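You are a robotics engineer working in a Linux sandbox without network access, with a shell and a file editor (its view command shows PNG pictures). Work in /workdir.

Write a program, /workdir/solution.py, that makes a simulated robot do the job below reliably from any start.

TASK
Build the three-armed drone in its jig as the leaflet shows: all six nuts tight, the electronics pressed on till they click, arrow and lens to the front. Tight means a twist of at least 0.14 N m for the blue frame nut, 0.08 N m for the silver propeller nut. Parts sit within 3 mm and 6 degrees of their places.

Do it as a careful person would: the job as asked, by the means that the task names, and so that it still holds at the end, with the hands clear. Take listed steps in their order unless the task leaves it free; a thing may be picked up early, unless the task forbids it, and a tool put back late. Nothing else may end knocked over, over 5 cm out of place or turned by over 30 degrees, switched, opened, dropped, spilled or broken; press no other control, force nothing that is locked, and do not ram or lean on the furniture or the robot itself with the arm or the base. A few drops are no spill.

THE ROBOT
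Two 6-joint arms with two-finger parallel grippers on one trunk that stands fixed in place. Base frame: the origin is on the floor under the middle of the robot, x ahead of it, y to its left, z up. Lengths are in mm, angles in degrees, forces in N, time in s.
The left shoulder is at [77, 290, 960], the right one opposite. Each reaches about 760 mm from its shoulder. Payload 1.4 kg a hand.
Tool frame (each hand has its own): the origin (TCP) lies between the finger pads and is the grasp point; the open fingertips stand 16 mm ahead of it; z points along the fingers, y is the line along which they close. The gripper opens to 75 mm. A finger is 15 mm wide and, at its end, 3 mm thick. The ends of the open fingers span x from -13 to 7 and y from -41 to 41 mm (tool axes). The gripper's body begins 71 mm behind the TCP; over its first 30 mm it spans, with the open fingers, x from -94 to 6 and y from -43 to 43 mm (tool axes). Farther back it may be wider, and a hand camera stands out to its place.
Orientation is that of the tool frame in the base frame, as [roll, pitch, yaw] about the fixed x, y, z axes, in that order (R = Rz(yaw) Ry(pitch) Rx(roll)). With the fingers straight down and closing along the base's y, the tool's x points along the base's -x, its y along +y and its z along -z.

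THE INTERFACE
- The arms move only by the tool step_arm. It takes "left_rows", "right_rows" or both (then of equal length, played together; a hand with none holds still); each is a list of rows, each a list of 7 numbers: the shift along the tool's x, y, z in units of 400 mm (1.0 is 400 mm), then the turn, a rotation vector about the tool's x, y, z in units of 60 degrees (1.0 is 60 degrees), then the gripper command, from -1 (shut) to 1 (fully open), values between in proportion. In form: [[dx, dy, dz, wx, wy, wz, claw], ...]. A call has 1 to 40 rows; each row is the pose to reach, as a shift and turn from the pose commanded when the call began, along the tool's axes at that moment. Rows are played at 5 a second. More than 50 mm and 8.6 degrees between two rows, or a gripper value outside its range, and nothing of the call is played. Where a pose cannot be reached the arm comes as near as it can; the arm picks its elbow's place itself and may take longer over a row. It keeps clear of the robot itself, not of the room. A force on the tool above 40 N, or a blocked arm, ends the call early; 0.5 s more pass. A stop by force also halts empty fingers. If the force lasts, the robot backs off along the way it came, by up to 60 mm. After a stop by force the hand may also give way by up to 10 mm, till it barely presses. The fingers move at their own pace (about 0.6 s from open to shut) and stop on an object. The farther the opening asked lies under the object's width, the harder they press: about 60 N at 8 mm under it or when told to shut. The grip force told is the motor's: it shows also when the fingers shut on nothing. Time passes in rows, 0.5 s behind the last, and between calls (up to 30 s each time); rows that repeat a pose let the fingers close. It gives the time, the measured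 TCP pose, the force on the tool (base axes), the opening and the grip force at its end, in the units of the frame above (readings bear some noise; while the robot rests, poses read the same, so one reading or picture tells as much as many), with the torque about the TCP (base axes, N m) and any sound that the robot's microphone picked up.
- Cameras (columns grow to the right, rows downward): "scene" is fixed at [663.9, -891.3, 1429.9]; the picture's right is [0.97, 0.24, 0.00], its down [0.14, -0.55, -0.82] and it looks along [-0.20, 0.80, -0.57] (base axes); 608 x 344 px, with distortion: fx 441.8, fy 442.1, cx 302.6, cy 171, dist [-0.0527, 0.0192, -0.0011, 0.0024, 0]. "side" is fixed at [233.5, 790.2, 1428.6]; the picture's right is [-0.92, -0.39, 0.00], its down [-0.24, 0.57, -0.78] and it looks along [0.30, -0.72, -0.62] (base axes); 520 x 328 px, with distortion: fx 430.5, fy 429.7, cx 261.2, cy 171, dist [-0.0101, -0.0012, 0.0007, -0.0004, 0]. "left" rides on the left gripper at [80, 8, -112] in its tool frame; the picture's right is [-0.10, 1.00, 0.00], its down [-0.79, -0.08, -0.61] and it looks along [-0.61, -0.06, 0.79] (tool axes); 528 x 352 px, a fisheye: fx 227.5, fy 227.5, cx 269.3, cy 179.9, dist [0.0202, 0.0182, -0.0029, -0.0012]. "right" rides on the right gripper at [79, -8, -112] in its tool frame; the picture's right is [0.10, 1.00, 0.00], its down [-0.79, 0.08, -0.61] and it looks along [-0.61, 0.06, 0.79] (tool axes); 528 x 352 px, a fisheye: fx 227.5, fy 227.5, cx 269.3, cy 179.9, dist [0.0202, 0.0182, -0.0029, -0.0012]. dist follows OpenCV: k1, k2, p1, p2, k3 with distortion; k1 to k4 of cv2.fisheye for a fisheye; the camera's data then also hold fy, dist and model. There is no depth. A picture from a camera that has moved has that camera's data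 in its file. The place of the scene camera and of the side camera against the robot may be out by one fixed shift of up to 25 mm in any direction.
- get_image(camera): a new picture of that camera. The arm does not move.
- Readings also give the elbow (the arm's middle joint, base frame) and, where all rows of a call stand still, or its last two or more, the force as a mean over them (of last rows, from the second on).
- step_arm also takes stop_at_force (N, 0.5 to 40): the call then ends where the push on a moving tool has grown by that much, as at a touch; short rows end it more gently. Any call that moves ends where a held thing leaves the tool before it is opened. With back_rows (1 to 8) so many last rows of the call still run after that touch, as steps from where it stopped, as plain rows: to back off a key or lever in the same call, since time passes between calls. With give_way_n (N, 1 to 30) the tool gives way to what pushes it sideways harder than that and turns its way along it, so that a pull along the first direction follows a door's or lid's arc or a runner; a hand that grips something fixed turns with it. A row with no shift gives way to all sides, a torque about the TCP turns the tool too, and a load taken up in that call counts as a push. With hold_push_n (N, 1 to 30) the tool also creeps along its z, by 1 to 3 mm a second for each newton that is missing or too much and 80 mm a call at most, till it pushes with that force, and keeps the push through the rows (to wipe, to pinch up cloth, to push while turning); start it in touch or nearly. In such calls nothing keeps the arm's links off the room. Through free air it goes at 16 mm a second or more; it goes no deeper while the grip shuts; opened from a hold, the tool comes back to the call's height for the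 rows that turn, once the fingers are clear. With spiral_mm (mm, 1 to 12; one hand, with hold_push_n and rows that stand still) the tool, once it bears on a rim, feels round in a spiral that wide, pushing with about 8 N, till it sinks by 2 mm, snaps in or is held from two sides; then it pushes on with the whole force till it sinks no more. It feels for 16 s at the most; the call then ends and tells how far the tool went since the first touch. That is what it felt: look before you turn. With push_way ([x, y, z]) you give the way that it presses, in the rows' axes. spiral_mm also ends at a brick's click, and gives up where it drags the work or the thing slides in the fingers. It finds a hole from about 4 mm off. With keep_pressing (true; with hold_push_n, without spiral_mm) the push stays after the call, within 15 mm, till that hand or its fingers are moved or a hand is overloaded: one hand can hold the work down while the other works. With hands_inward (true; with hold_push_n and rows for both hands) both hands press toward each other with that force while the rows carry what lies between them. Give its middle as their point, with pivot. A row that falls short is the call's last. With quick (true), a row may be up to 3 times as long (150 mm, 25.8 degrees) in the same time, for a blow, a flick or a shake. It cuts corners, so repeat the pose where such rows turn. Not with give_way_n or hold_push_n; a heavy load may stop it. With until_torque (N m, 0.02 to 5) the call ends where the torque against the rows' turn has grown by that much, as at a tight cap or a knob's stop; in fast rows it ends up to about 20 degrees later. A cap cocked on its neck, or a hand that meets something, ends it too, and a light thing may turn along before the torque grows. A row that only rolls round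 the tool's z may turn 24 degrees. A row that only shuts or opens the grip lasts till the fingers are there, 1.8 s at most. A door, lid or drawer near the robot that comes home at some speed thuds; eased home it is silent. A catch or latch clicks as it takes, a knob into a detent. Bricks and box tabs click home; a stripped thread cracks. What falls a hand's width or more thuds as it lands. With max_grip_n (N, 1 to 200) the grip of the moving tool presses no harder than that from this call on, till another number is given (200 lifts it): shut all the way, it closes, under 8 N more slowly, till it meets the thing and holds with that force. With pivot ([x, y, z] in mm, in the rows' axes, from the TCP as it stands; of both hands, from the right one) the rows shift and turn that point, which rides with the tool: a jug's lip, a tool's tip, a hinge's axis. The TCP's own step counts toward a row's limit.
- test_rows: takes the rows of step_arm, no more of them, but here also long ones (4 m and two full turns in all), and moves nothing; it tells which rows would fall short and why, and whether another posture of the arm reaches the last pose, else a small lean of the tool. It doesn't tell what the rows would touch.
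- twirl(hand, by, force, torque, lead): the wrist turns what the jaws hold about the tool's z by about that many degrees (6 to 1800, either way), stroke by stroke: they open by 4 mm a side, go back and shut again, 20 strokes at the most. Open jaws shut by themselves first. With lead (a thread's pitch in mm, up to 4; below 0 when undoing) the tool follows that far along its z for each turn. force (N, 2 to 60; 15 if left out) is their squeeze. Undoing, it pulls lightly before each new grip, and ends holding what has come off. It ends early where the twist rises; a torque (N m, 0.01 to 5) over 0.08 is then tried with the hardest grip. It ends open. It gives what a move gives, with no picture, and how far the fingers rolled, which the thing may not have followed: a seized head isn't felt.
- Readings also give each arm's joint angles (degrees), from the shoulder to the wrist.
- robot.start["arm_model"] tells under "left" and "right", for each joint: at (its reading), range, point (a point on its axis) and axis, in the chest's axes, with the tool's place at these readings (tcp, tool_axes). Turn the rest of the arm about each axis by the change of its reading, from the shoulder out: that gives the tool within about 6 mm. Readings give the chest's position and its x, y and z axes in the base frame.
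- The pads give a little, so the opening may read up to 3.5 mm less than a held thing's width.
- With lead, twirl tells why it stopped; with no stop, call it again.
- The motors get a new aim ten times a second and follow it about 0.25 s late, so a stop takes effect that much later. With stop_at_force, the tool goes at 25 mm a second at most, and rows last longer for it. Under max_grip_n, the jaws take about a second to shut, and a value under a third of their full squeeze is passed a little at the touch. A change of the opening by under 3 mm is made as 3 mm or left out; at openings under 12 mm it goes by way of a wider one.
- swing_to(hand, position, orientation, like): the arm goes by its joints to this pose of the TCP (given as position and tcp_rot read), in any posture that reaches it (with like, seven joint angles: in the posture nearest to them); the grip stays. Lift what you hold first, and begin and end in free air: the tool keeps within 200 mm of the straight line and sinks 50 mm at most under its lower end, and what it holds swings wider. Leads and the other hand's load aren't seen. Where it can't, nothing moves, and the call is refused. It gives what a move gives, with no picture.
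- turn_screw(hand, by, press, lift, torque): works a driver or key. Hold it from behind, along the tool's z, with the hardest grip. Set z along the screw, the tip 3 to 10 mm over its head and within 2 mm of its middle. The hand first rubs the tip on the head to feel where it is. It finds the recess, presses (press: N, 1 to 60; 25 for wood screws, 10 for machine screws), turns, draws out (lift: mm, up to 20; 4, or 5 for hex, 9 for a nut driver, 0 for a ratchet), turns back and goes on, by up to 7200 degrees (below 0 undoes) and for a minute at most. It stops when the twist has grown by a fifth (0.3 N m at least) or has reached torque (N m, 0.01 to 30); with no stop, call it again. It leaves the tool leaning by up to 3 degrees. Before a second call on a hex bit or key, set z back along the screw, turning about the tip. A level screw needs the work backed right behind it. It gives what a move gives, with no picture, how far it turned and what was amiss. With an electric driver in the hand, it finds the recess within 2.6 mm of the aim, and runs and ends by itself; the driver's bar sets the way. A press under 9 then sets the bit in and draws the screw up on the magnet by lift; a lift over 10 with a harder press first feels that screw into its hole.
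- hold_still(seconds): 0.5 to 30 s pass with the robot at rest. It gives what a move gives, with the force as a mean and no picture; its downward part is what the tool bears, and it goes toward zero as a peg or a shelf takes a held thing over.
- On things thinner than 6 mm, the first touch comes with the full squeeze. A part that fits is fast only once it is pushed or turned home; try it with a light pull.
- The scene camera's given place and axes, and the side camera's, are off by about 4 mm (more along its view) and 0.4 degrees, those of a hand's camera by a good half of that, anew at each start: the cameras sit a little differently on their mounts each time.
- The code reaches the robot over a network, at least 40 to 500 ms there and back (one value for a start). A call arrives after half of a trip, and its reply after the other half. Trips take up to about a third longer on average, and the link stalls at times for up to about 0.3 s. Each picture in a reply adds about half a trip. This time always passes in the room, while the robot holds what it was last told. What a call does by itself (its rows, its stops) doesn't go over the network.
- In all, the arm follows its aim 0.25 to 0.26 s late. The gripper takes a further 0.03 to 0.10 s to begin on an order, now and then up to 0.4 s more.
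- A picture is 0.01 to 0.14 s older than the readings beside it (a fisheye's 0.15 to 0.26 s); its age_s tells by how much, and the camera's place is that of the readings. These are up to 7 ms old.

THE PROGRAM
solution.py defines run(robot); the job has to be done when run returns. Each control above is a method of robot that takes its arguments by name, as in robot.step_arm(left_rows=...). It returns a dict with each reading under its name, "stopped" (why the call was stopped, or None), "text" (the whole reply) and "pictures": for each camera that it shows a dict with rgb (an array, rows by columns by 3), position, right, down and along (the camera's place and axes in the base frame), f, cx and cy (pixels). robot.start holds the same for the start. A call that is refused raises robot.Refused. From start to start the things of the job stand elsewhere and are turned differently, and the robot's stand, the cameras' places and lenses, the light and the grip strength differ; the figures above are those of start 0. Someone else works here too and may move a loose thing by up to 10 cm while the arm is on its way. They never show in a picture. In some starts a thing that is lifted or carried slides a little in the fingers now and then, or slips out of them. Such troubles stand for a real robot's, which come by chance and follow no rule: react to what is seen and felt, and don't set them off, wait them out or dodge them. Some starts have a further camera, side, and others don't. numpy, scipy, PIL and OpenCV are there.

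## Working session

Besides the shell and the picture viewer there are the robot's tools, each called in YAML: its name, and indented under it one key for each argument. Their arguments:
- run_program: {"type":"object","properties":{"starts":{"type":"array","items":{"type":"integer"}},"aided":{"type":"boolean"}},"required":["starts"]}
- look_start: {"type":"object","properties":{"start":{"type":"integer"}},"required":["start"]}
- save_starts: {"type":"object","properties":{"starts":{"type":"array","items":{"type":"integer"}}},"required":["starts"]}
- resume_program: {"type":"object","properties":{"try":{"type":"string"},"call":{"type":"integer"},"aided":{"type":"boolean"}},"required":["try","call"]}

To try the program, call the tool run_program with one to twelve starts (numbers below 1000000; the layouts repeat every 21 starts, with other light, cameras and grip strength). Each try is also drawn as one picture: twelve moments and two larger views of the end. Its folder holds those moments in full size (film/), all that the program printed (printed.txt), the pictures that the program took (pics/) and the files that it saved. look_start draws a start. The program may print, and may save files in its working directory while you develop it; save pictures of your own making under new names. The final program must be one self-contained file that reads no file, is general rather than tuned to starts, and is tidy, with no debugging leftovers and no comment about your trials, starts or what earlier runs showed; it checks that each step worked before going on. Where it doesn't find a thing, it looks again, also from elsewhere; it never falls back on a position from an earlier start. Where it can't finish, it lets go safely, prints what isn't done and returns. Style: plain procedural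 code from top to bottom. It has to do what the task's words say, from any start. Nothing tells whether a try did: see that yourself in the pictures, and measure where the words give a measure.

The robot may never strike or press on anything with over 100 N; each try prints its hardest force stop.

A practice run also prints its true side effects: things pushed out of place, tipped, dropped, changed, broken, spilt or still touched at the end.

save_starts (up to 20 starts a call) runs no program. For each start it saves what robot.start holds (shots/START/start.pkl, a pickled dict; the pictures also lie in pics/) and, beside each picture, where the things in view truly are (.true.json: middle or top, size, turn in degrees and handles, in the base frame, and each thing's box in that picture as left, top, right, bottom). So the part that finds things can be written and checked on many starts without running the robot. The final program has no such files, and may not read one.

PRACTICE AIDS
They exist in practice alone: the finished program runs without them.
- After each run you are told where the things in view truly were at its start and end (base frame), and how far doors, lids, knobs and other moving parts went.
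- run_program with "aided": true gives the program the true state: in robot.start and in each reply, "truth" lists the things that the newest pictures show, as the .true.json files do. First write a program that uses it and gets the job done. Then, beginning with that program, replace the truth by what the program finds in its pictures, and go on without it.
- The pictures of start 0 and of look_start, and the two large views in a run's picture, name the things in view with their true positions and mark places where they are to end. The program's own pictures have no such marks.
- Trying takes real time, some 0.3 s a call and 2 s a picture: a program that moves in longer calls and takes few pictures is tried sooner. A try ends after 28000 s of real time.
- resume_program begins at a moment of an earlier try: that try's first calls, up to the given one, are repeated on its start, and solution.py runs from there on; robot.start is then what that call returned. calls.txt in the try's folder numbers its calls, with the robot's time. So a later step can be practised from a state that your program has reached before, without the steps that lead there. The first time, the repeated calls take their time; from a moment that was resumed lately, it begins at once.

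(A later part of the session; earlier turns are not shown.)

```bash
            restage(job, neighbour, way)
            return True
    hand, tools = best_comb(job, part) if part["kind"] == "propeller" or rating == -np.inf else (None, None)
    if hand:
        comb(job, hand, part, tools)
    return hand is not None


def make_room(job):
    """Brings the parts nearer that would be hard to pick up when their turn has come, while the drone is not yet in the way."""
    for _ in range(12):
        look_again(job, lambda: any(missing(job, kind) for kind in KIT), job["lost"])
        rated = [(access(by_then(job, last_seat(job, p["kind"])), p), p) for p in job["parts"] if p["state"] == "loose"]
        for later, part in sorted(rated, key=lambda entry: entry[0]):
            if later < -22 or later < min(access(job, part) - 4, -8):
                say("HARD", part["kind"], later, access(job, part))  #DBG
                if free_up(job, part):
                    break
                way = best_stage(job, part, last_seat(job, part["kind"]))[0]
                if way:
                    restage(job, part, way)
                    break
        else:
            return


def fetch(job, seat):
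    """Picks up a part for a seat, by way of a handier place if need be. Gives the hand that holds it."""
    kind = seat["kind"]
    for staged in range(6):
        look_again(job, lambda: not loose(job, kind))
        if not loose(job, kind):
            raise Setback(f"no loose {kind} is to be seen")
        astray = [part for part in loose(job, kind) if np.linalg.norm(gap(part["at"], goal_of(seat))[:3]) < 25]
        ways = [(best_way(kind, part["at"], goals_of(seat), obstacles(job, part)), part) for part in astray or loose(job, kind)]
        way, part = max(ways, key=lambda entry: entry[0][0] if entry[0] else -np.inf)
        rating, exact = way[0] if way else -np.inf, True
        for _, candidate in ways if rating < -7 and (staged == 0 or not way) else ():
            first, onward = best_stage(job, candidate, seat)
            if first and min(onward, first[0] + 8) - 4 > rating:
                way, part, rating, exact = first, candidate, min(onward, first[0] + 8) - 4, False
        if rating < -14 and staged < 3 and free_up(job, part):
            continue
        if not way:
            raise Setback(f"no way to reach the {kind}")
        if exact:
            pick(job, part, way)
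            if kind == "propeller":
                seat["yaw"] = heading(inverse(seat["base"]["at"]) @ way[4] @ way[2]["tool"] @ part["grip"])
            return way[3]
        restage(job, part, way)
    raise Setback(f"the {kind} cannot be brought within easy reach")


''')
cut('j_survey.py','def locate','def loose','''def look_again(job, wanted):
    """Looks for lost parts where they were last and then, as long as one is wanted, everywhere."""
    while job["lost"]:
        look_for(job, job["lost"].pop(), distance=240)
    for spots, twist in ((((-70, 170), (-330, -165, 0, 165, 330)), 30), (((-120, 40, 200), (-370, -220, -70, 70, 220, 370)), -30)):
        if wanted():
            find_parts(job, survey(job, spots, distance=230, twist=twist), *table_area(job))


''')
sub('k_build.py','''look_again(job, lambda: any(missing(job, kind) for kind in KIT), job["lost"])''','''look_again(job, lambda: any(missing(job, kind) for kind in KIT))''')
sub('k_build.py','''def leaflet():
    return [
''','''def leaflet(base):
    seats = [
''')
sub('k_build.py','''twist=0.15) for on in (1, 2, 3)]]
''','''twist=0.15) for on in (1, 2, 3)]]
    for seat in seats:
        seat["base"] = dict(at=goal_of(seats[seat["on"] - 1])) if seat["on"] else base
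    return seats
''')
sub('k_build.py','seats=leaflet())','seats=leaflet(job["parts"][0]))')
E
python /tmp/e.py; sed -i "s/leaflet()/leaflet(job['parts'][0])/" dev/lay.py dev/xlib2.py; sed -i "s/    k=len(job\['built'\])-1/    k=len(job['built'])-1; LEARNT.update({h:job['model'][OWN[h]] for h in HANDS})/; s/if a not in('part','yaw')/if a not in('part','yaw') and (a!='base' or a not in old)/" dev/xlib2.py; ./mk.sh; python dev/lint.py
cat > /tmp/p2.py <<'E'
exec(open('/workdir/dev/ld.py').read()); exec(open('/workdir/dev/lay.py').read())
import time
OUT=[]
def say(*a): pass
def pick(job,part,way):
    OUT.append('%s r%d %s %.0f k%d p%d%s'%(part['kind'].replace('propeller','prop'),radius(part),way[3][0],way[0],way[1]['name'][0],way[1]['name'][2],'' if way[4][2,3]>760 else ' ->(%d,%d)'%tuple(way[4][:2,3])) if way[0]<-6 or way[4][2,3]<760 else '')
    part['at']=way[4]; part['grip']=inverse(way[2]['tool']); job['last']=part
def put_down(*a): pass
def look_again(*a): pass
def comb(job,hand,part,tools):
    OUT.append('COMB %s r%d %s p%d'%(part['kind'],radius(part),hand[0],lean(tools[0]@pose(turn=[0,180,0])))); part['at']=combings(hand,part)[0][1]
shift=float(sys.argv[1])
for h in HANDS: LEARNT[h][9]=shift; LEARNT[h][3]=shift/4.2
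for s in map(int,sys.argv[2:]):
    job=layout(s); OUT.clear(); t=time.process_time()
    make_room(job); OUT.append('|| %d s'%(time.process_time()-t))
    for seat in job['seats']:
        seat['base']=job['built'][seat['on']]
        try: fetch(job,seat); p=job['last']; p['state']='fitted'
        except Setback as e: OUT.append('!!'+str(e)); p=dict(at=goal_of(seat))
        job['built'].append(p)
    print(s,round(time.process_time()-t),'; '.join(filter(None,OUT)),flush=True)
E
export OMP_NUM_THREADS=1; (timeout 570 python /tmp/p2.py 0 0 1 2 3 4 5 6 7 8 9 > /tmp/o1.txt 2>&1 & timeout 570 python /tmp/p2.py 0 10 11 12 13 14 15 16 17 18 19 > /tmp/o2.txt 2>&1; wait); cat /tmp/o1.txt /tmp/o2.txt
```

```text
unused: ['go_on', 'json', 'make_room', 'of', 'resume', 'run', 'take_up', 'tr', 'truth_parts']
0 86 COMB arm r305 l p45; COMB arm r297 r p21; COMB arm r262 l p36; COMB arm r262 l p27; COMB arm r266 l p21; COMB arm r274 l p21; COMB arm r286 l p21; COMB arm r302 l p21; COMB arm r321 l p21; COMB arm r317 r p21; COMB arm r308 l p21; COMB arm r306 r p21; || 19 s; COMB arm r298 l p21; COMB arm r298 r p21; COMB arm r292 l p21; !!no way to reach the arm; COMB arm r293 r p21; COMB arm r288 l p21; COMB arm r290 r p21; !!no way to reach the arm; COMB arm r285 l p21; COMB arm r288 r p21; COMB arm r283 l p21; !!no way to reach the arm; !!no way to reach the plate; COMB frame nut r331 r p21; COMB frame nut r333 r p21; COMB frame nut r338 r p21; !!no way to reach the frame nut; COMB frame nut r347 r p21; COMB frame nut r359 r p21; COMB frame nut r326 l p21; !!no way to reach the frame nut; COMB frame nut r339 r p21; COMB frame nut r309 l p21; COMB frame nut r324 r p21; !!no way to reach the frame nut; COMB battery r389 l p21; COMB battery r354 l p21; COMB battery r319 l p21; !!no way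 to reach the battery; COMB controller r352 l p21; COMB controller r317 l p21; COMB controller r282 r p54; !!no way to reach the controller; COMB camera r342 l p21; COMB camera r343 l p21; COMB camera r348 l p21; !!no way to reach the camera; COMB receiver r642 l p39; COMB receiver r607 l p29; COMB receiver r572 l p21; !!no way to reach the receiver; COMB antenna r585 r p24; !!no way to reach the antenna; COMB GPS r677 r p51; COMB GPS r642 r p39; COMB GPS r607 r p29; !!no way to reach the GPS; COMB propeller r502 r p21; COMB propeller r502 l p51; COMB propeller r502 r p21; !!no way to reach the propeller; COMB propeller r502 l p51; COMB propeller r502 r p21; COMB propeller r502 l p51; !!no way to reach the propeller; COMB propeller r502 r p21; COMB propeller r502 l p51; COMB propeller r502 r p21; !!no way to reach the propeller; COMB propeller nut r517 r p21; !!no way to reach the propeller nut; !!no way to reach the propeller nut; !!no way to reach the propeller nut
1 71 COMB arm r295 l p33; COMB arm r296 l p24; COMB arm r300 l p21; COMB arm r309 l p21; COMB arm r321 l p21; COMB arm r336 l p21; COMB arm r326 r p21; COMB arm r319 l p21; COMB arm r311 r p21; COMB arm r307 l p21; COMB arm r301 r p21; COMB arm r298 l p21; || 14 s; COMB arm r294 r p21; COMB arm r293 l p21; COMB arm r290 r p21; !!no way to reach the arm; COMB arm r289 l p21; COMB arm r287 r p21; COMB arm r287 l p21; !!no way to reach the arm; COMB arm r285 r p21; COMB arm r285 l p21; COMB arm r284 r p21; !!no way to reach the arm; COMB plate r369 l p21; COMB plate r334 l p21; COMB plate r299 l p21; !!no way to reach the plate; COMB frame nut r379 r p21; COMB frame nut r384 r p21; COMB frame nut r356 l p21; !!no way to reach the frame nut; COMB frame nut r358 r p21; COMB frame nut r333 l p21; COMB frame nut r337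 r p21; !!no way to reach the frame nut; COMB frame nut r314 l p21; COMB frame nut r322 r p21; COMB frame nut r301 l p21; !!no way to reach the frame nut; COMB battery r530 l p21; COMB battery r495 l p21; COMB battery r460 l p21; !!no way to reach the battery; COMB controller r495 l p21; COMB controller r460 l p21; COMB controller r425 l p21; !!no way to reach the controller; COMB camera r383 l p21; COMB camera r385 l p21; COMB camera r389 l p21; !!no way to reach the camera; COMB receiver r647 r p39; !!no way to reach the receiver; COMB antenna r580 l p24; COMB antenna r545 l p21; !!no way to reach the antenna; COMB GPS r631 l p36; COMB GPS r596 l p27; COMB GPS r561 l p21; !!no way to reach the GPS; COMB propeller r478 l p33; COMB propeller r478 r p21; !!no way to reach the propeller; !!no way to reach the propeller; !!no way to reach the propeller; COMB propeller nut r573 r p21; COMB propeller nut r538 r p21; !!no way to reach the propeller nut; !!no way to reach the propeller nut; !!no way to reach the propeller nut
2 68 COMB arm r327 l p24; COMB arm r361 r p21; COMB arm r326 l p48; COMB arm r328 r p21; COMB arm r319 l p36; COMB arm r316 l p27; COMB arm r471 r p21; COMB arm r436 r p21; COMB arm r401 r p21; COMB arm r366 r p21; COMB arm r331 l p51; COMB arm r321 l p48; || 28 s; !!no way to reach the arm; !!no way to reach the arm; !!no way to reach the arm; COMB plate r369 l p21; COMB plate r334 l p21; COMB plate r299 l p21; !!no way to reach the plate; COMB frame nut r300 r p21; COMB frame nut r303 r p21; COMB frame nut r310 r p21; !!no way to reach the frame nut; COMB frame nut r321 r p21; COMB frame nut r335 r p21; COMB frame nut r336 l p21; !!no way to reach the frame nut; COMB frame nut r316 r p21; COMB frame nut r320 l p21; COMB frame nut r303 r p21; !!no way to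 reach the frame nut; COMB battery r625 l p39; COMB battery r590 l p27; !!no way to reach the battery; COMB controller r556 l p21; COMB controller r521 l p21; COMB controller r486 l p21; !!no way to reach the controller; !!no way to reach the camera; COMB receiver r362 r p21; COMB receiver r365 r p21; COMB receiver r372 r p21; !!no way to reach the receiver; COMB antenna r529 l p21; COMB antenna r494 l p21; COMB antenna r459 l p21; !!no way to reach the antenna; !!no way to reach the GPS; !!no way to reach the propeller; !!no way to reach the propeller; !!no way to reach the propeller; COMB propeller nut r541 r p21; !!no way to reach the propeller nut; !!no way to reach the propeller nut; !!no way to reach the propeller nut
3 93 COMB arm r367 r p21; COMB arm r332 l p51; COMB arm r423 r p21; COMB arm r388 r p21; COMB arm r353 l p48; COMB plate r304 l p21; COMB propeller r591 r p21; COMB propeller r429 r p21; COMB propeller r388 l p21; COMB propeller r388 r p21; COMB propeller r388 l p21; COMB propeller r388 r p21; || 58 s; !!no way to reach the arm; !!no way to reach the arm; !!no way to reach the arm; !!no way to reach the plate; COMB frame nut r391 r p21; COMB frame nut r384 l p21; COMB frame nut r349 r p21; !!no way to reach the frame nut; COMB frame nut r347 l p21; COMB frame nut r312 r p21; COMB frame nut r317 r p21; !!no way to reach the frame nut; COMB frame nut r326 r p21; COMB frame nut r338 r p21; COMB frame nut r346 l p21; !!no way to reach the frame nut; COMB battery r634 l p39; !!no way to reach the battery; !!no way to reach the controller; COMB camera r554 l p27; COMB camera r519 l p21; COMB camera r484 l p21; !!no way to reach the camera; COMB receiver r596 l p27; COMB receiver r561 l p21; COMB receiver r526 l p21; !!no way to reach the receiver; !!no way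 to reach the antenna; COMB GPS r534 r p21; COMB GPS r499 r p21; COMB GPS r464 r p21; !!no way to reach the GPS; !!no way to reach the propeller; !!no way to reach the propeller; !!no way to reach the propeller; COMB propeller nut r517 r p21; COMB propeller nut r482 r p21; COMB propeller nut r447 r p21; !!no way to reach the propeller nut; COMB propeller nut r412 r p21; COMB propeller nut r377 l p21; COMB propeller nut r369 r p21; !!no way to reach the propeller nut; !!no way to reach the propeller nut
4 68 COMB arm r284 r p21; COMB arm r249 l p54; COMB arm r239 l p48; COMB arm r234 l p39; COMB arm r234 l p27; COMB arm r239 l p21; COMB arm r249 l p21; COMB arm r263 l p21; COMB arm r281 l p21; COMB arm r302 l p21; COMB arm r325 r p21; COMB arm r291 l p21; || 13 s; COMB arm r315 r p21; COMB arm r283 l p21; COMB arm r308 r p21; !!no way to reach the arm; COMB arm r277 l p21; COMB arm r304 r p21; COMB arm r274 l p21; !!no way to reach the arm; COMB arm r301 r p21; COMB arm r272 l p21; COMB arm r299 r p21; !!no way to reach the arm; COMB plate r364 l p21; COMB plate r329 r p48; COMB plate r322 r p36; !!no way to reach the plate; COMB frame nut r380 l p21; COMB frame nut r379 l p21; COMB frame nut r381 l p21; !!no way to reach the frame nut; COMB frame nut r386 l p21; COMB frame nut r353 r p21; COMB frame nut r360 l p21; !!no way to reach the frame nut; COMB frame nut r330 r p21; COMB frame nut r339 l p21; COMB frame nut r312 r p21; !!no way to reach the frame nut; COMB battery r546 l p21; COMB battery r511 l p21; COMB battery r476 l p21; !!no way to reach the battery; COMB controller r617 l p36; COMB controller r582 l p27; COMB controller r547 l p21; !!no way to reach the controller; COMB camera r423 r p21; COMB camera r388 r p21; COMB camera r353 r p21; !!no way to reach the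 camera; COMB receiver r708 l p54; COMB receiver r673 l p48; COMB receiver r638 l p39; !!no way to reach the receiver; !!no way to reach the antenna; COMB GPS r681 r p45; COMB GPS r646 r p42; !!no way to reach the GPS; COMB propeller r460 r p21; !!no way to reach the propeller; !!no way to reach the propeller; !!no way to reach the propeller; COMB propeller nut r565 r p21; !!no way to reach the propeller nut; !!no way to reach the propeller nut; !!no way to reach the propeller nut
5 84 COMB arm r372 r p21; COMB arm r316 r p21; COMB arm r337 r p21; COMB arm r425 r p21; COMB arm r390 r p21; COMB arm r355 r p21; COMB plate r346 l p21; COMB plate r311 l p21; COMB propeller r495 r p21; COMB propeller r695 r p48; COMB propeller r695 l p45; COMB propeller r695 r p48; || 47 s; !!no way to reach the arm; !!no way to reach the arm; !!no way to reach the arm; !!no way to reach the plate; COMB frame nut r345 l p21; COMB frame nut r310 r p21; COMB frame nut r308 l p21; !!no way to reach the frame nut; COMB frame nut r273 r p21; COMB frame nut r278 r p21; COMB frame nut r288 r p21; !!no way to reach the frame nut; COMB frame nut r301 r p21; COMB frame nut r317 r p21; COMB frame nut r336 r p21; !!no way to reach the frame nut; !!no way to reach the battery; COMB controller r356 l p21; COMB controller r361 l p21; COMB controller r369 l p21; !!no way to reach the controller; COMB camera r376 l p21; COMB camera r369 l p21; COMB camera r365 l p21; !!no way to reach the camera; COMB receiver r542 l p21; COMB receiver r507 l p21; COMB receiver r472 l p21; !!no way to reach the receiver; COMB antenna r645 l p39; COMB antenna r610 l p29; COMB antenna r575 l p21; !!no way to reach the antenna; COMB GPS r503 r p21; COMB GPS r468 r p21; COMB GPS r433 r p21; !!no way to reach the GPS; !!no way to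 reach the propeller; !!no way to reach the propeller; !!no way to reach the propeller; COMB propeller nut r549 r p21; COMB propeller nut r514 r p21; COMB propeller nut r479 r p21; !!no way to reach the propeller nut; COMB propeller nut r444 r p21; COMB propeller nut r409 r p21; !!no way to reach the propeller nut; !!no way to reach the propeller nut
6 68 COMB arm r404 r p21; COMB arm r369 l p29; COMB arm r364 l p21; COMB arm r363 l p21; COMB arm r365 l p21; COMB arm r371 l p21; COMB arm r367 r p21; COMB arm r344 l p21; COMB arm r344 r p21; COMB arm r324 l p21; COMB arm r326 r p21; COMB arm r309 l p21; || 15 s; COMB arm r313 r p21; COMB arm r298 l p21; COMB arm r304 r p21; !!no way to reach the arm; COMB arm r291 l p21; COMB arm r298 r p21; COMB arm r286 l p21; !!no way to reach the arm; COMB arm r294 r p21; COMB arm r283 l p21; COMB arm r292 r p21; !!no way to reach the arm; COMB plate r368 l p21; COMB plate r333 l p21; COMB plate r298 l p21; !!no way to reach the plate; COMB frame nut r396 r p21; COMB frame nut r393 r p21; COMB frame nut r394 r p21; !!no way to reach the frame nut; COMB frame nut r390 l p21; COMB frame nut r363 r p21; COMB frame nut r362 l p21; !!no way to reach the frame nut; COMB frame nut r338 r p21; COMB frame nut r340 l p21; COMB frame nut r319 r p21; !!no way to reach the frame nut; COMB battery r516 l p21; COMB battery r481 l p21; !!no way to reach the battery; COMB controller r511 l p21; !!no way to reach the controller; COMB camera r513 l p21; !!no way to reach the camera; COMB receiver r499 r p21; !!no way to reach the receiver; COMB antenna r608 l p29; COMB antenna r573 l p21; !!no way to reach the antenna; COMB GPS r395 l p21; COMB GPS r397 l p21; COMB GPS r373 r p21; !!no way to reach the GPS; COMB propeller r463 r p21; !!no way to reach the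 propeller; !!no way to reach the propeller; !!no way to reach the propeller; COMB propeller nut r560 r p21; COMB propeller nut r525 l p36; !!no way to reach the propeller nut; !!no way to reach the propeller nut; !!no way to reach the propeller nut
10 71 COMB arm r363 r p21; COMB arm r518 r p21; COMB arm r483 r p21; COMB arm r448 r p21; COMB arm r413 r p21; COMB arm r378 r p21; COMB plate r425 l p21; COMB plate r390 l p21; COMB plate r355 l p21; COMB plate r320 r p45; COMB plate r315 r p33; COMB plate r314 r p24; || 37 s; !!no way to reach the arm; !!no way to reach the arm; !!no way to reach the arm; COMB plate r316 r p21; COMB plate r322 r p21; COMB plate r332 r p21; !!no way to reach the plate; COMB frame nut r396 r p21; COMB frame nut r361 l p21; !!no way to reach the frame nut; !!no way to reach the frame nut; !!no way to reach the frame nut; !!no loose battery is to be seen; COMB controller r343 l p27; COMB controller r336 l p21; COMB controller r332 l p21; !!no way to reach the controller; COMB camera r639 l p39; COMB camera r604 l p29; COMB camera r569 l p21; !!no way to reach the camera; COMB receiver r587 l p24; !!no way to reach the receiver; !!no loose antenna is to be seen; COMB GPS r624 l p36; COMB GPS r589 l p27; COMB GPS r554 l p21; !!no way to reach the GPS; COMB propeller r594 r p24; !!no way to reach the propeller; !!no way to reach the propeller; !!no way to reach the propeller; !!no way to reach the propeller nut; !!no way to reach the propeller nut; !!no way to reach the propeller nut
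11 82 COMB arm r302 r p21; COMB arm r344 r p21; COMB arm r416 r p21; COMB arm r381 r p21; COMB plate r435 l p21; COMB plate r400 l p21; COMB plate r365 l p21; COMB plate r330 l p21; COMB plate r295 l p21; COMB propeller r528 r p21; COMB propeller r622 r p24; COMB propeller r617 r p27; || 47 s; !!no way to reach the arm; !!no way to reach the arm; !!no way to reach the arm; !!no way to reach the plate; COMB frame nut r414 l p21; COMB frame nut r379 l p21; COMB frame nut r344 l p21; !!no way to reach the frame nut; COMB frame nut r309 l p21; COMB frame nut r274 r p21; COMB frame nut r277 r p21; !!no way to reach the frame nut; COMB frame nut r284 r p21; COMB frame nut r294 r p21; COMB frame nut r309 r p21; !!no way to reach the frame nut; !!no way to reach the battery; COMB controller r475 r p21; COMB controller r440 r p21; COMB controller r405 r p21; !!no way to reach the controller; COMB camera r325 l p21; COMB camera r326 l p21; COMB camera r330 l p21; !!no way to reach the camera; COMB receiver r397 l p21; COMB receiver r362 r p21; COMB receiver r366 r p21; !!no way to reach the receiver; COMB antenna r641 l p39; COMB antenna r606 l p29; COMB antenna r571 l p21; !!no way to reach the antenna; COMB GPS r426 l p21; COMB GPS r391 l p21; COMB GPS r356 r p27; !!no way to reach the GPS; !!no way to reach the propeller; !!no way to reach the propeller; !!no way to reach the propeller; COMB propeller nut r499 r p21; !!no way to reach the propeller nut; !!no way to reach the propeller nut; !!no way to reach the propeller nut
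12 88 COMB arm r368 r p21; COMB arm r493 r p21; COMB arm r458 r p21; COMB arm r423 r p21; COMB arm r388 r p21; COMB plate r368 l p21; COMB plate r333 l p21; COMB plate r298 l p21; COMB propeller r603 r p27; COMB propeller r603 l p48; COMB propeller r603 r p24; COMB propeller r603 l p48; || 52 s; !!no way to reach the arm; !!no way to reach the arm; !!no way to reach the arm; !!no way to reach the plate; COMB frame nut r393 r p21; COMB frame nut r386 l p21; COMB frame nut r351 r p21; !!no way to reach the frame nut; COMB frame nut r350 r p21; COMB frame nut r352 r p21; COMB frame nut r357 r p21; !!no way to reach the frame nut; COMB frame nut r366 r p21; COMB frame nut r343 l p21; COMB frame nut r343 r p21; !!no way to reach the frame nut; COMB battery r403 l p21; COMB battery r405 l p21; COMB battery r375 r p21; !!no way to reach the battery; COMB controller r554 l p21; COMB controller r519 l p21; COMB controller r484 l p21; !!no way to reach the controller; !!no way to reach the camera; COMB receiver r417 l p21; COMB receiver r411 l p21; COMB receiver r408 l p21; !!no way to reach the receiver; COMB antenna r650 l p42; COMB antenna r615 l p29; COMB antenna r580 l p24; !!no way to reach the antenna; COMB GPS r551 l p21; COMB GPS r516 l p21; !!no way to reach the GPS; !!no way to reach the propeller; !!no way to reach the propeller; !!no way to reach the propeller; COMB propeller nut r533 r p21; !!no way to reach the propeller nut; !!no way to reach the propeller nut; !!no way to reach the propeller nut
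13 76 COMB arm r341 r p21; COMB arm r474 r p21; COMB arm r439 r p21; COMB arm r404 r p21; COMB arm r369 r p21; COMB plate r458 l p21; COMB plate r423 l p21; COMB plate r388 l p21; COMB plate r353 l p21; COMB plate r318 l p21; COMB plate r283 l p21; COMB plate r248 r p54; || 35 s; !!no way to reach the arm; !!no way to reach the arm; !!no way to reach the arm; COMB plate r238 r p48; COMB plate r233 r p36; COMB plate r233 r p27; !!no way to reach the plate; COMB frame nut r384 l p21; COMB frame nut r382 l p21; COMB frame nut r382 r p21; !!no way to reach the frame nut; COMB frame nut r347 l p21; COMB frame nut r354 l p21; COMB frame nut r364 l p21; !!no way to reach the frame nut; COMB frame nut r337 r p21; COMB frame nut r342 l p21; COMB frame nut r318 r p21; !!no way to reach the frame nut; COMB battery r523 r p39; COMB battery r506 l p21; COMB battery r471 l p21; !!no way to reach the battery; !!no way to reach the controller; COMB camera r327 l p21; COMB camera r327 l p21; COMB camera r332 l p21; !!no way to reach the camera; COMB receiver r370 r p21; COMB receiver r364 r p21; COMB receiver r361 r p21; !!no way to reach the receiver; COMB antenna r642 l p39; COMB antenna r607 l p29; COMB antenna r572 l p21; !!no way to reach the antenna; COMB GPS r600 l p24; COMB GPS r565 r p21; !!no way to reach the GPS; !!no way to reach the propeller; !!no way to reach the propeller; !!no way to reach the propeller; COMB propeller nut r576 r p21; COMB propeller nut r541 r p21; COMB propeller nut r506 r p21; !!no way to reach the propeller nut; !!no way to reach the propeller nut; !!no way to reach the propeller nut
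14 83 COMB arm r358 r p21; COMB arm r323 r p21; COMB arm r288 r p21; COMB arm r253 l p42; COMB arm r251 l p33; COMB arm r254 l p24; COMB arm r261 l p21; COMB arm r272 l p21; COMB arm r288 l p21; COMB arm r306 l p21; COMB arm r328 l p21; COMB arm r298 r p21; || 13 s; COMB arm r316 l p21; COMB arm r289 r p21; COMB arm r308 l p21; !!no way to reach the arm; COMB arm r282 r p21; COMB arm r303 l p21; COMB arm r278 r p21; !!no way to reach the arm; COMB arm r300 l p21; COMB arm r275 r p21; COMB arm r297 l p21; !!no way to reach the arm; COMB plate r459 l p21; COMB plate r424 l p21; COMB plate r389 l p21; !!no way to reach the plate; COMB frame nut r366 r p21; COMB frame nut r361 r p21; COMB frame nut r358 r p21; !!no way to reach the frame nut; COMB frame nut r359 r p21; COMB frame nut r364 r p21; COMB frame nut r372 r p21; !!no way to reach the frame nut; COMB frame nut r347 l p21; COMB frame nut r347 r p21; COMB frame nut r326 l p21; !!no way to reach the frame nut; COMB battery r626 l p39; COMB battery r591 l p29; COMB battery r556 l p21; !!no way to reach the battery; COMB controller r605 r p33; COMB controller r570 r p24; COMB controller r535 r p21; !!no way to reach the controller; !!no way to reach the camera; COMB receiver r415 l p21; COMB receiver r395 r p21; COMB receiver r381 l p21; !!no way to reach the receiver; COMB antenna r599 l p27; COMB antenna r564 l p21; COMB antenna r529 l p21; !!no way to reach the antenna; COMB GPS r358 l p21; COMB GPS r323 l p21; COMB GPS r288 l p21; !!no way to reach the GPS; COMB propeller r521 l p39; COMB propeller r521 r p21; COMB propeller r521 l p39; !!no way to reach the propeller; COMB propeller r521 r p21; COMB propeller r521 l p39; COMB propeller r521 r p21; !!no way to reach the propeller; COMB propeller r521 l p39; COMB propeller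 r521 r p21; COMB propeller r521 l p39; !!no way to reach the propeller; COMB propeller nut r514 r p21; !!no way to reach the propeller nut; !!no way to reach the propeller nut; !!no way to reach the propeller nut
15 56 COMB arm r360 r p21; COMB arm r325 r p21; COMB arm r351 l p21; COMB arm r290 r p21; COMB arm r352 l p21; COMB arm r356 l p21; COMB arm r363 l p21; COMB arm r356 r p21; COMB arm r339 l p21; COMB arm r334 r p21; COMB arm r321 l p21; COMB arm r318 r p21; || 21 s; !!no way to reach the arm; !!no way to reach the arm; !!no way to reach the arm; COMB plate r398 l p21; COMB plate r363 l p21; COMB plate r328 l p21; !!no way to reach the plate; COMB frame nut r415 l p21; COMB frame nut r380 l p21; COMB frame nut r345 r p21; !!no way to reach the frame nut; COMB frame nut r349 r p21; COMB frame nut r356 r p21; COMB frame nut r366 r p21; !!no way to reach the frame nut; COMB frame nut r333 l p21; COMB frame nut r344 r p21; COMB frame nut r314 l p21; !!no way to reach the frame nut; COMB battery r273 r p24; COMB battery r271 r p21; COMB battery r274 r p21; !!no way to reach the battery; COMB controller r603 l p29; COMB controller r568 l p24; COMB controller r533 l p21; !!no way to reach the controller; !!no way to reach the camera; COMB receiver r405 l p21; COMB receiver r370 r p21; COMB receiver r365 r p21; !!no way to reach the receiver; !!no way to reach the antenna; !!no way to reach the GPS; !!no way to reach the propeller; !!no way to reach the propeller; !!no way to reach the propeller; COMB propeller nut r527 r p21; !!no way to reach the propeller nut; !!no way to reach the propeller nut; !!no way to reach the propeller nut
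16 61 COMB arm r319 l p39; COMB arm r315 l p29; COMB arm r314 l p21; COMB arm r318 l p21; COMB arm r325 l p21; COMB arm r336 l p21; COMB arm r350 l p21; COMB arm r321 r p21; COMB arm r331 l p21; COMB arm r306 r p21; COMB arm r318 l p21; COMB arm r294 r p21; || 14 s; COMB arm r309 l p21; COMB arm r287 r p21; COMB arm r303 l p21; !!no way to reach the arm; COMB arm r282 r p21; COMB arm r299 l p21; COMB arm r278 r p21; !!no way to reach the arm; COMB arm r296 l p21; COMB arm r276 r p21; COMB arm r294 l p21; !!no way to reach the arm; COMB plate r310 l p21; !!no way to reach the plate; COMB frame nut r318 r p21; COMB frame nut r322 r p21; COMB frame nut r329 r p21; !!no way to reach the frame nut; COMB frame nut r340 r p21; COMB frame nut r353 r p21; COMB frame nut r319 l p21; !!no way to reach the frame nut; COMB frame nut r335 r p21; COMB frame nut r303 l p21; COMB frame nut r321 r p21; !!no way to reach the frame nut; COMB battery r677 l p48; COMB battery r642 l p45; COMB battery r607 l p36; !!no way to reach the battery; COMB controller r494 l p21; COMB controller r459 l p21; COMB controller r424 l p21; !!no way to reach the controller; COMB camera r272 l p21; COMB camera r273 l p21; COMB camera r279 l p21; !!no way to reach the camera; COMB receiver r466 l p21; COMB receiver r431 l p21; COMB receiver r396 l p21; !!no way to reach the receiver; COMB antenna r606 l p29; COMB antenna r571 l p21; COMB antenna r536 l p21; !!no way to reach the antenna; !!no way to reach the GPS; !!no way to reach the propeller; !!no way to reach the propeller; !!no way to reach the propeller; COMB propeller nut r582 r p24; COMB propeller nut r547 r p21; !!no way to reach the propeller nut; !!no way to reach the propeller nut; !!no way to reach the propeller nut
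```

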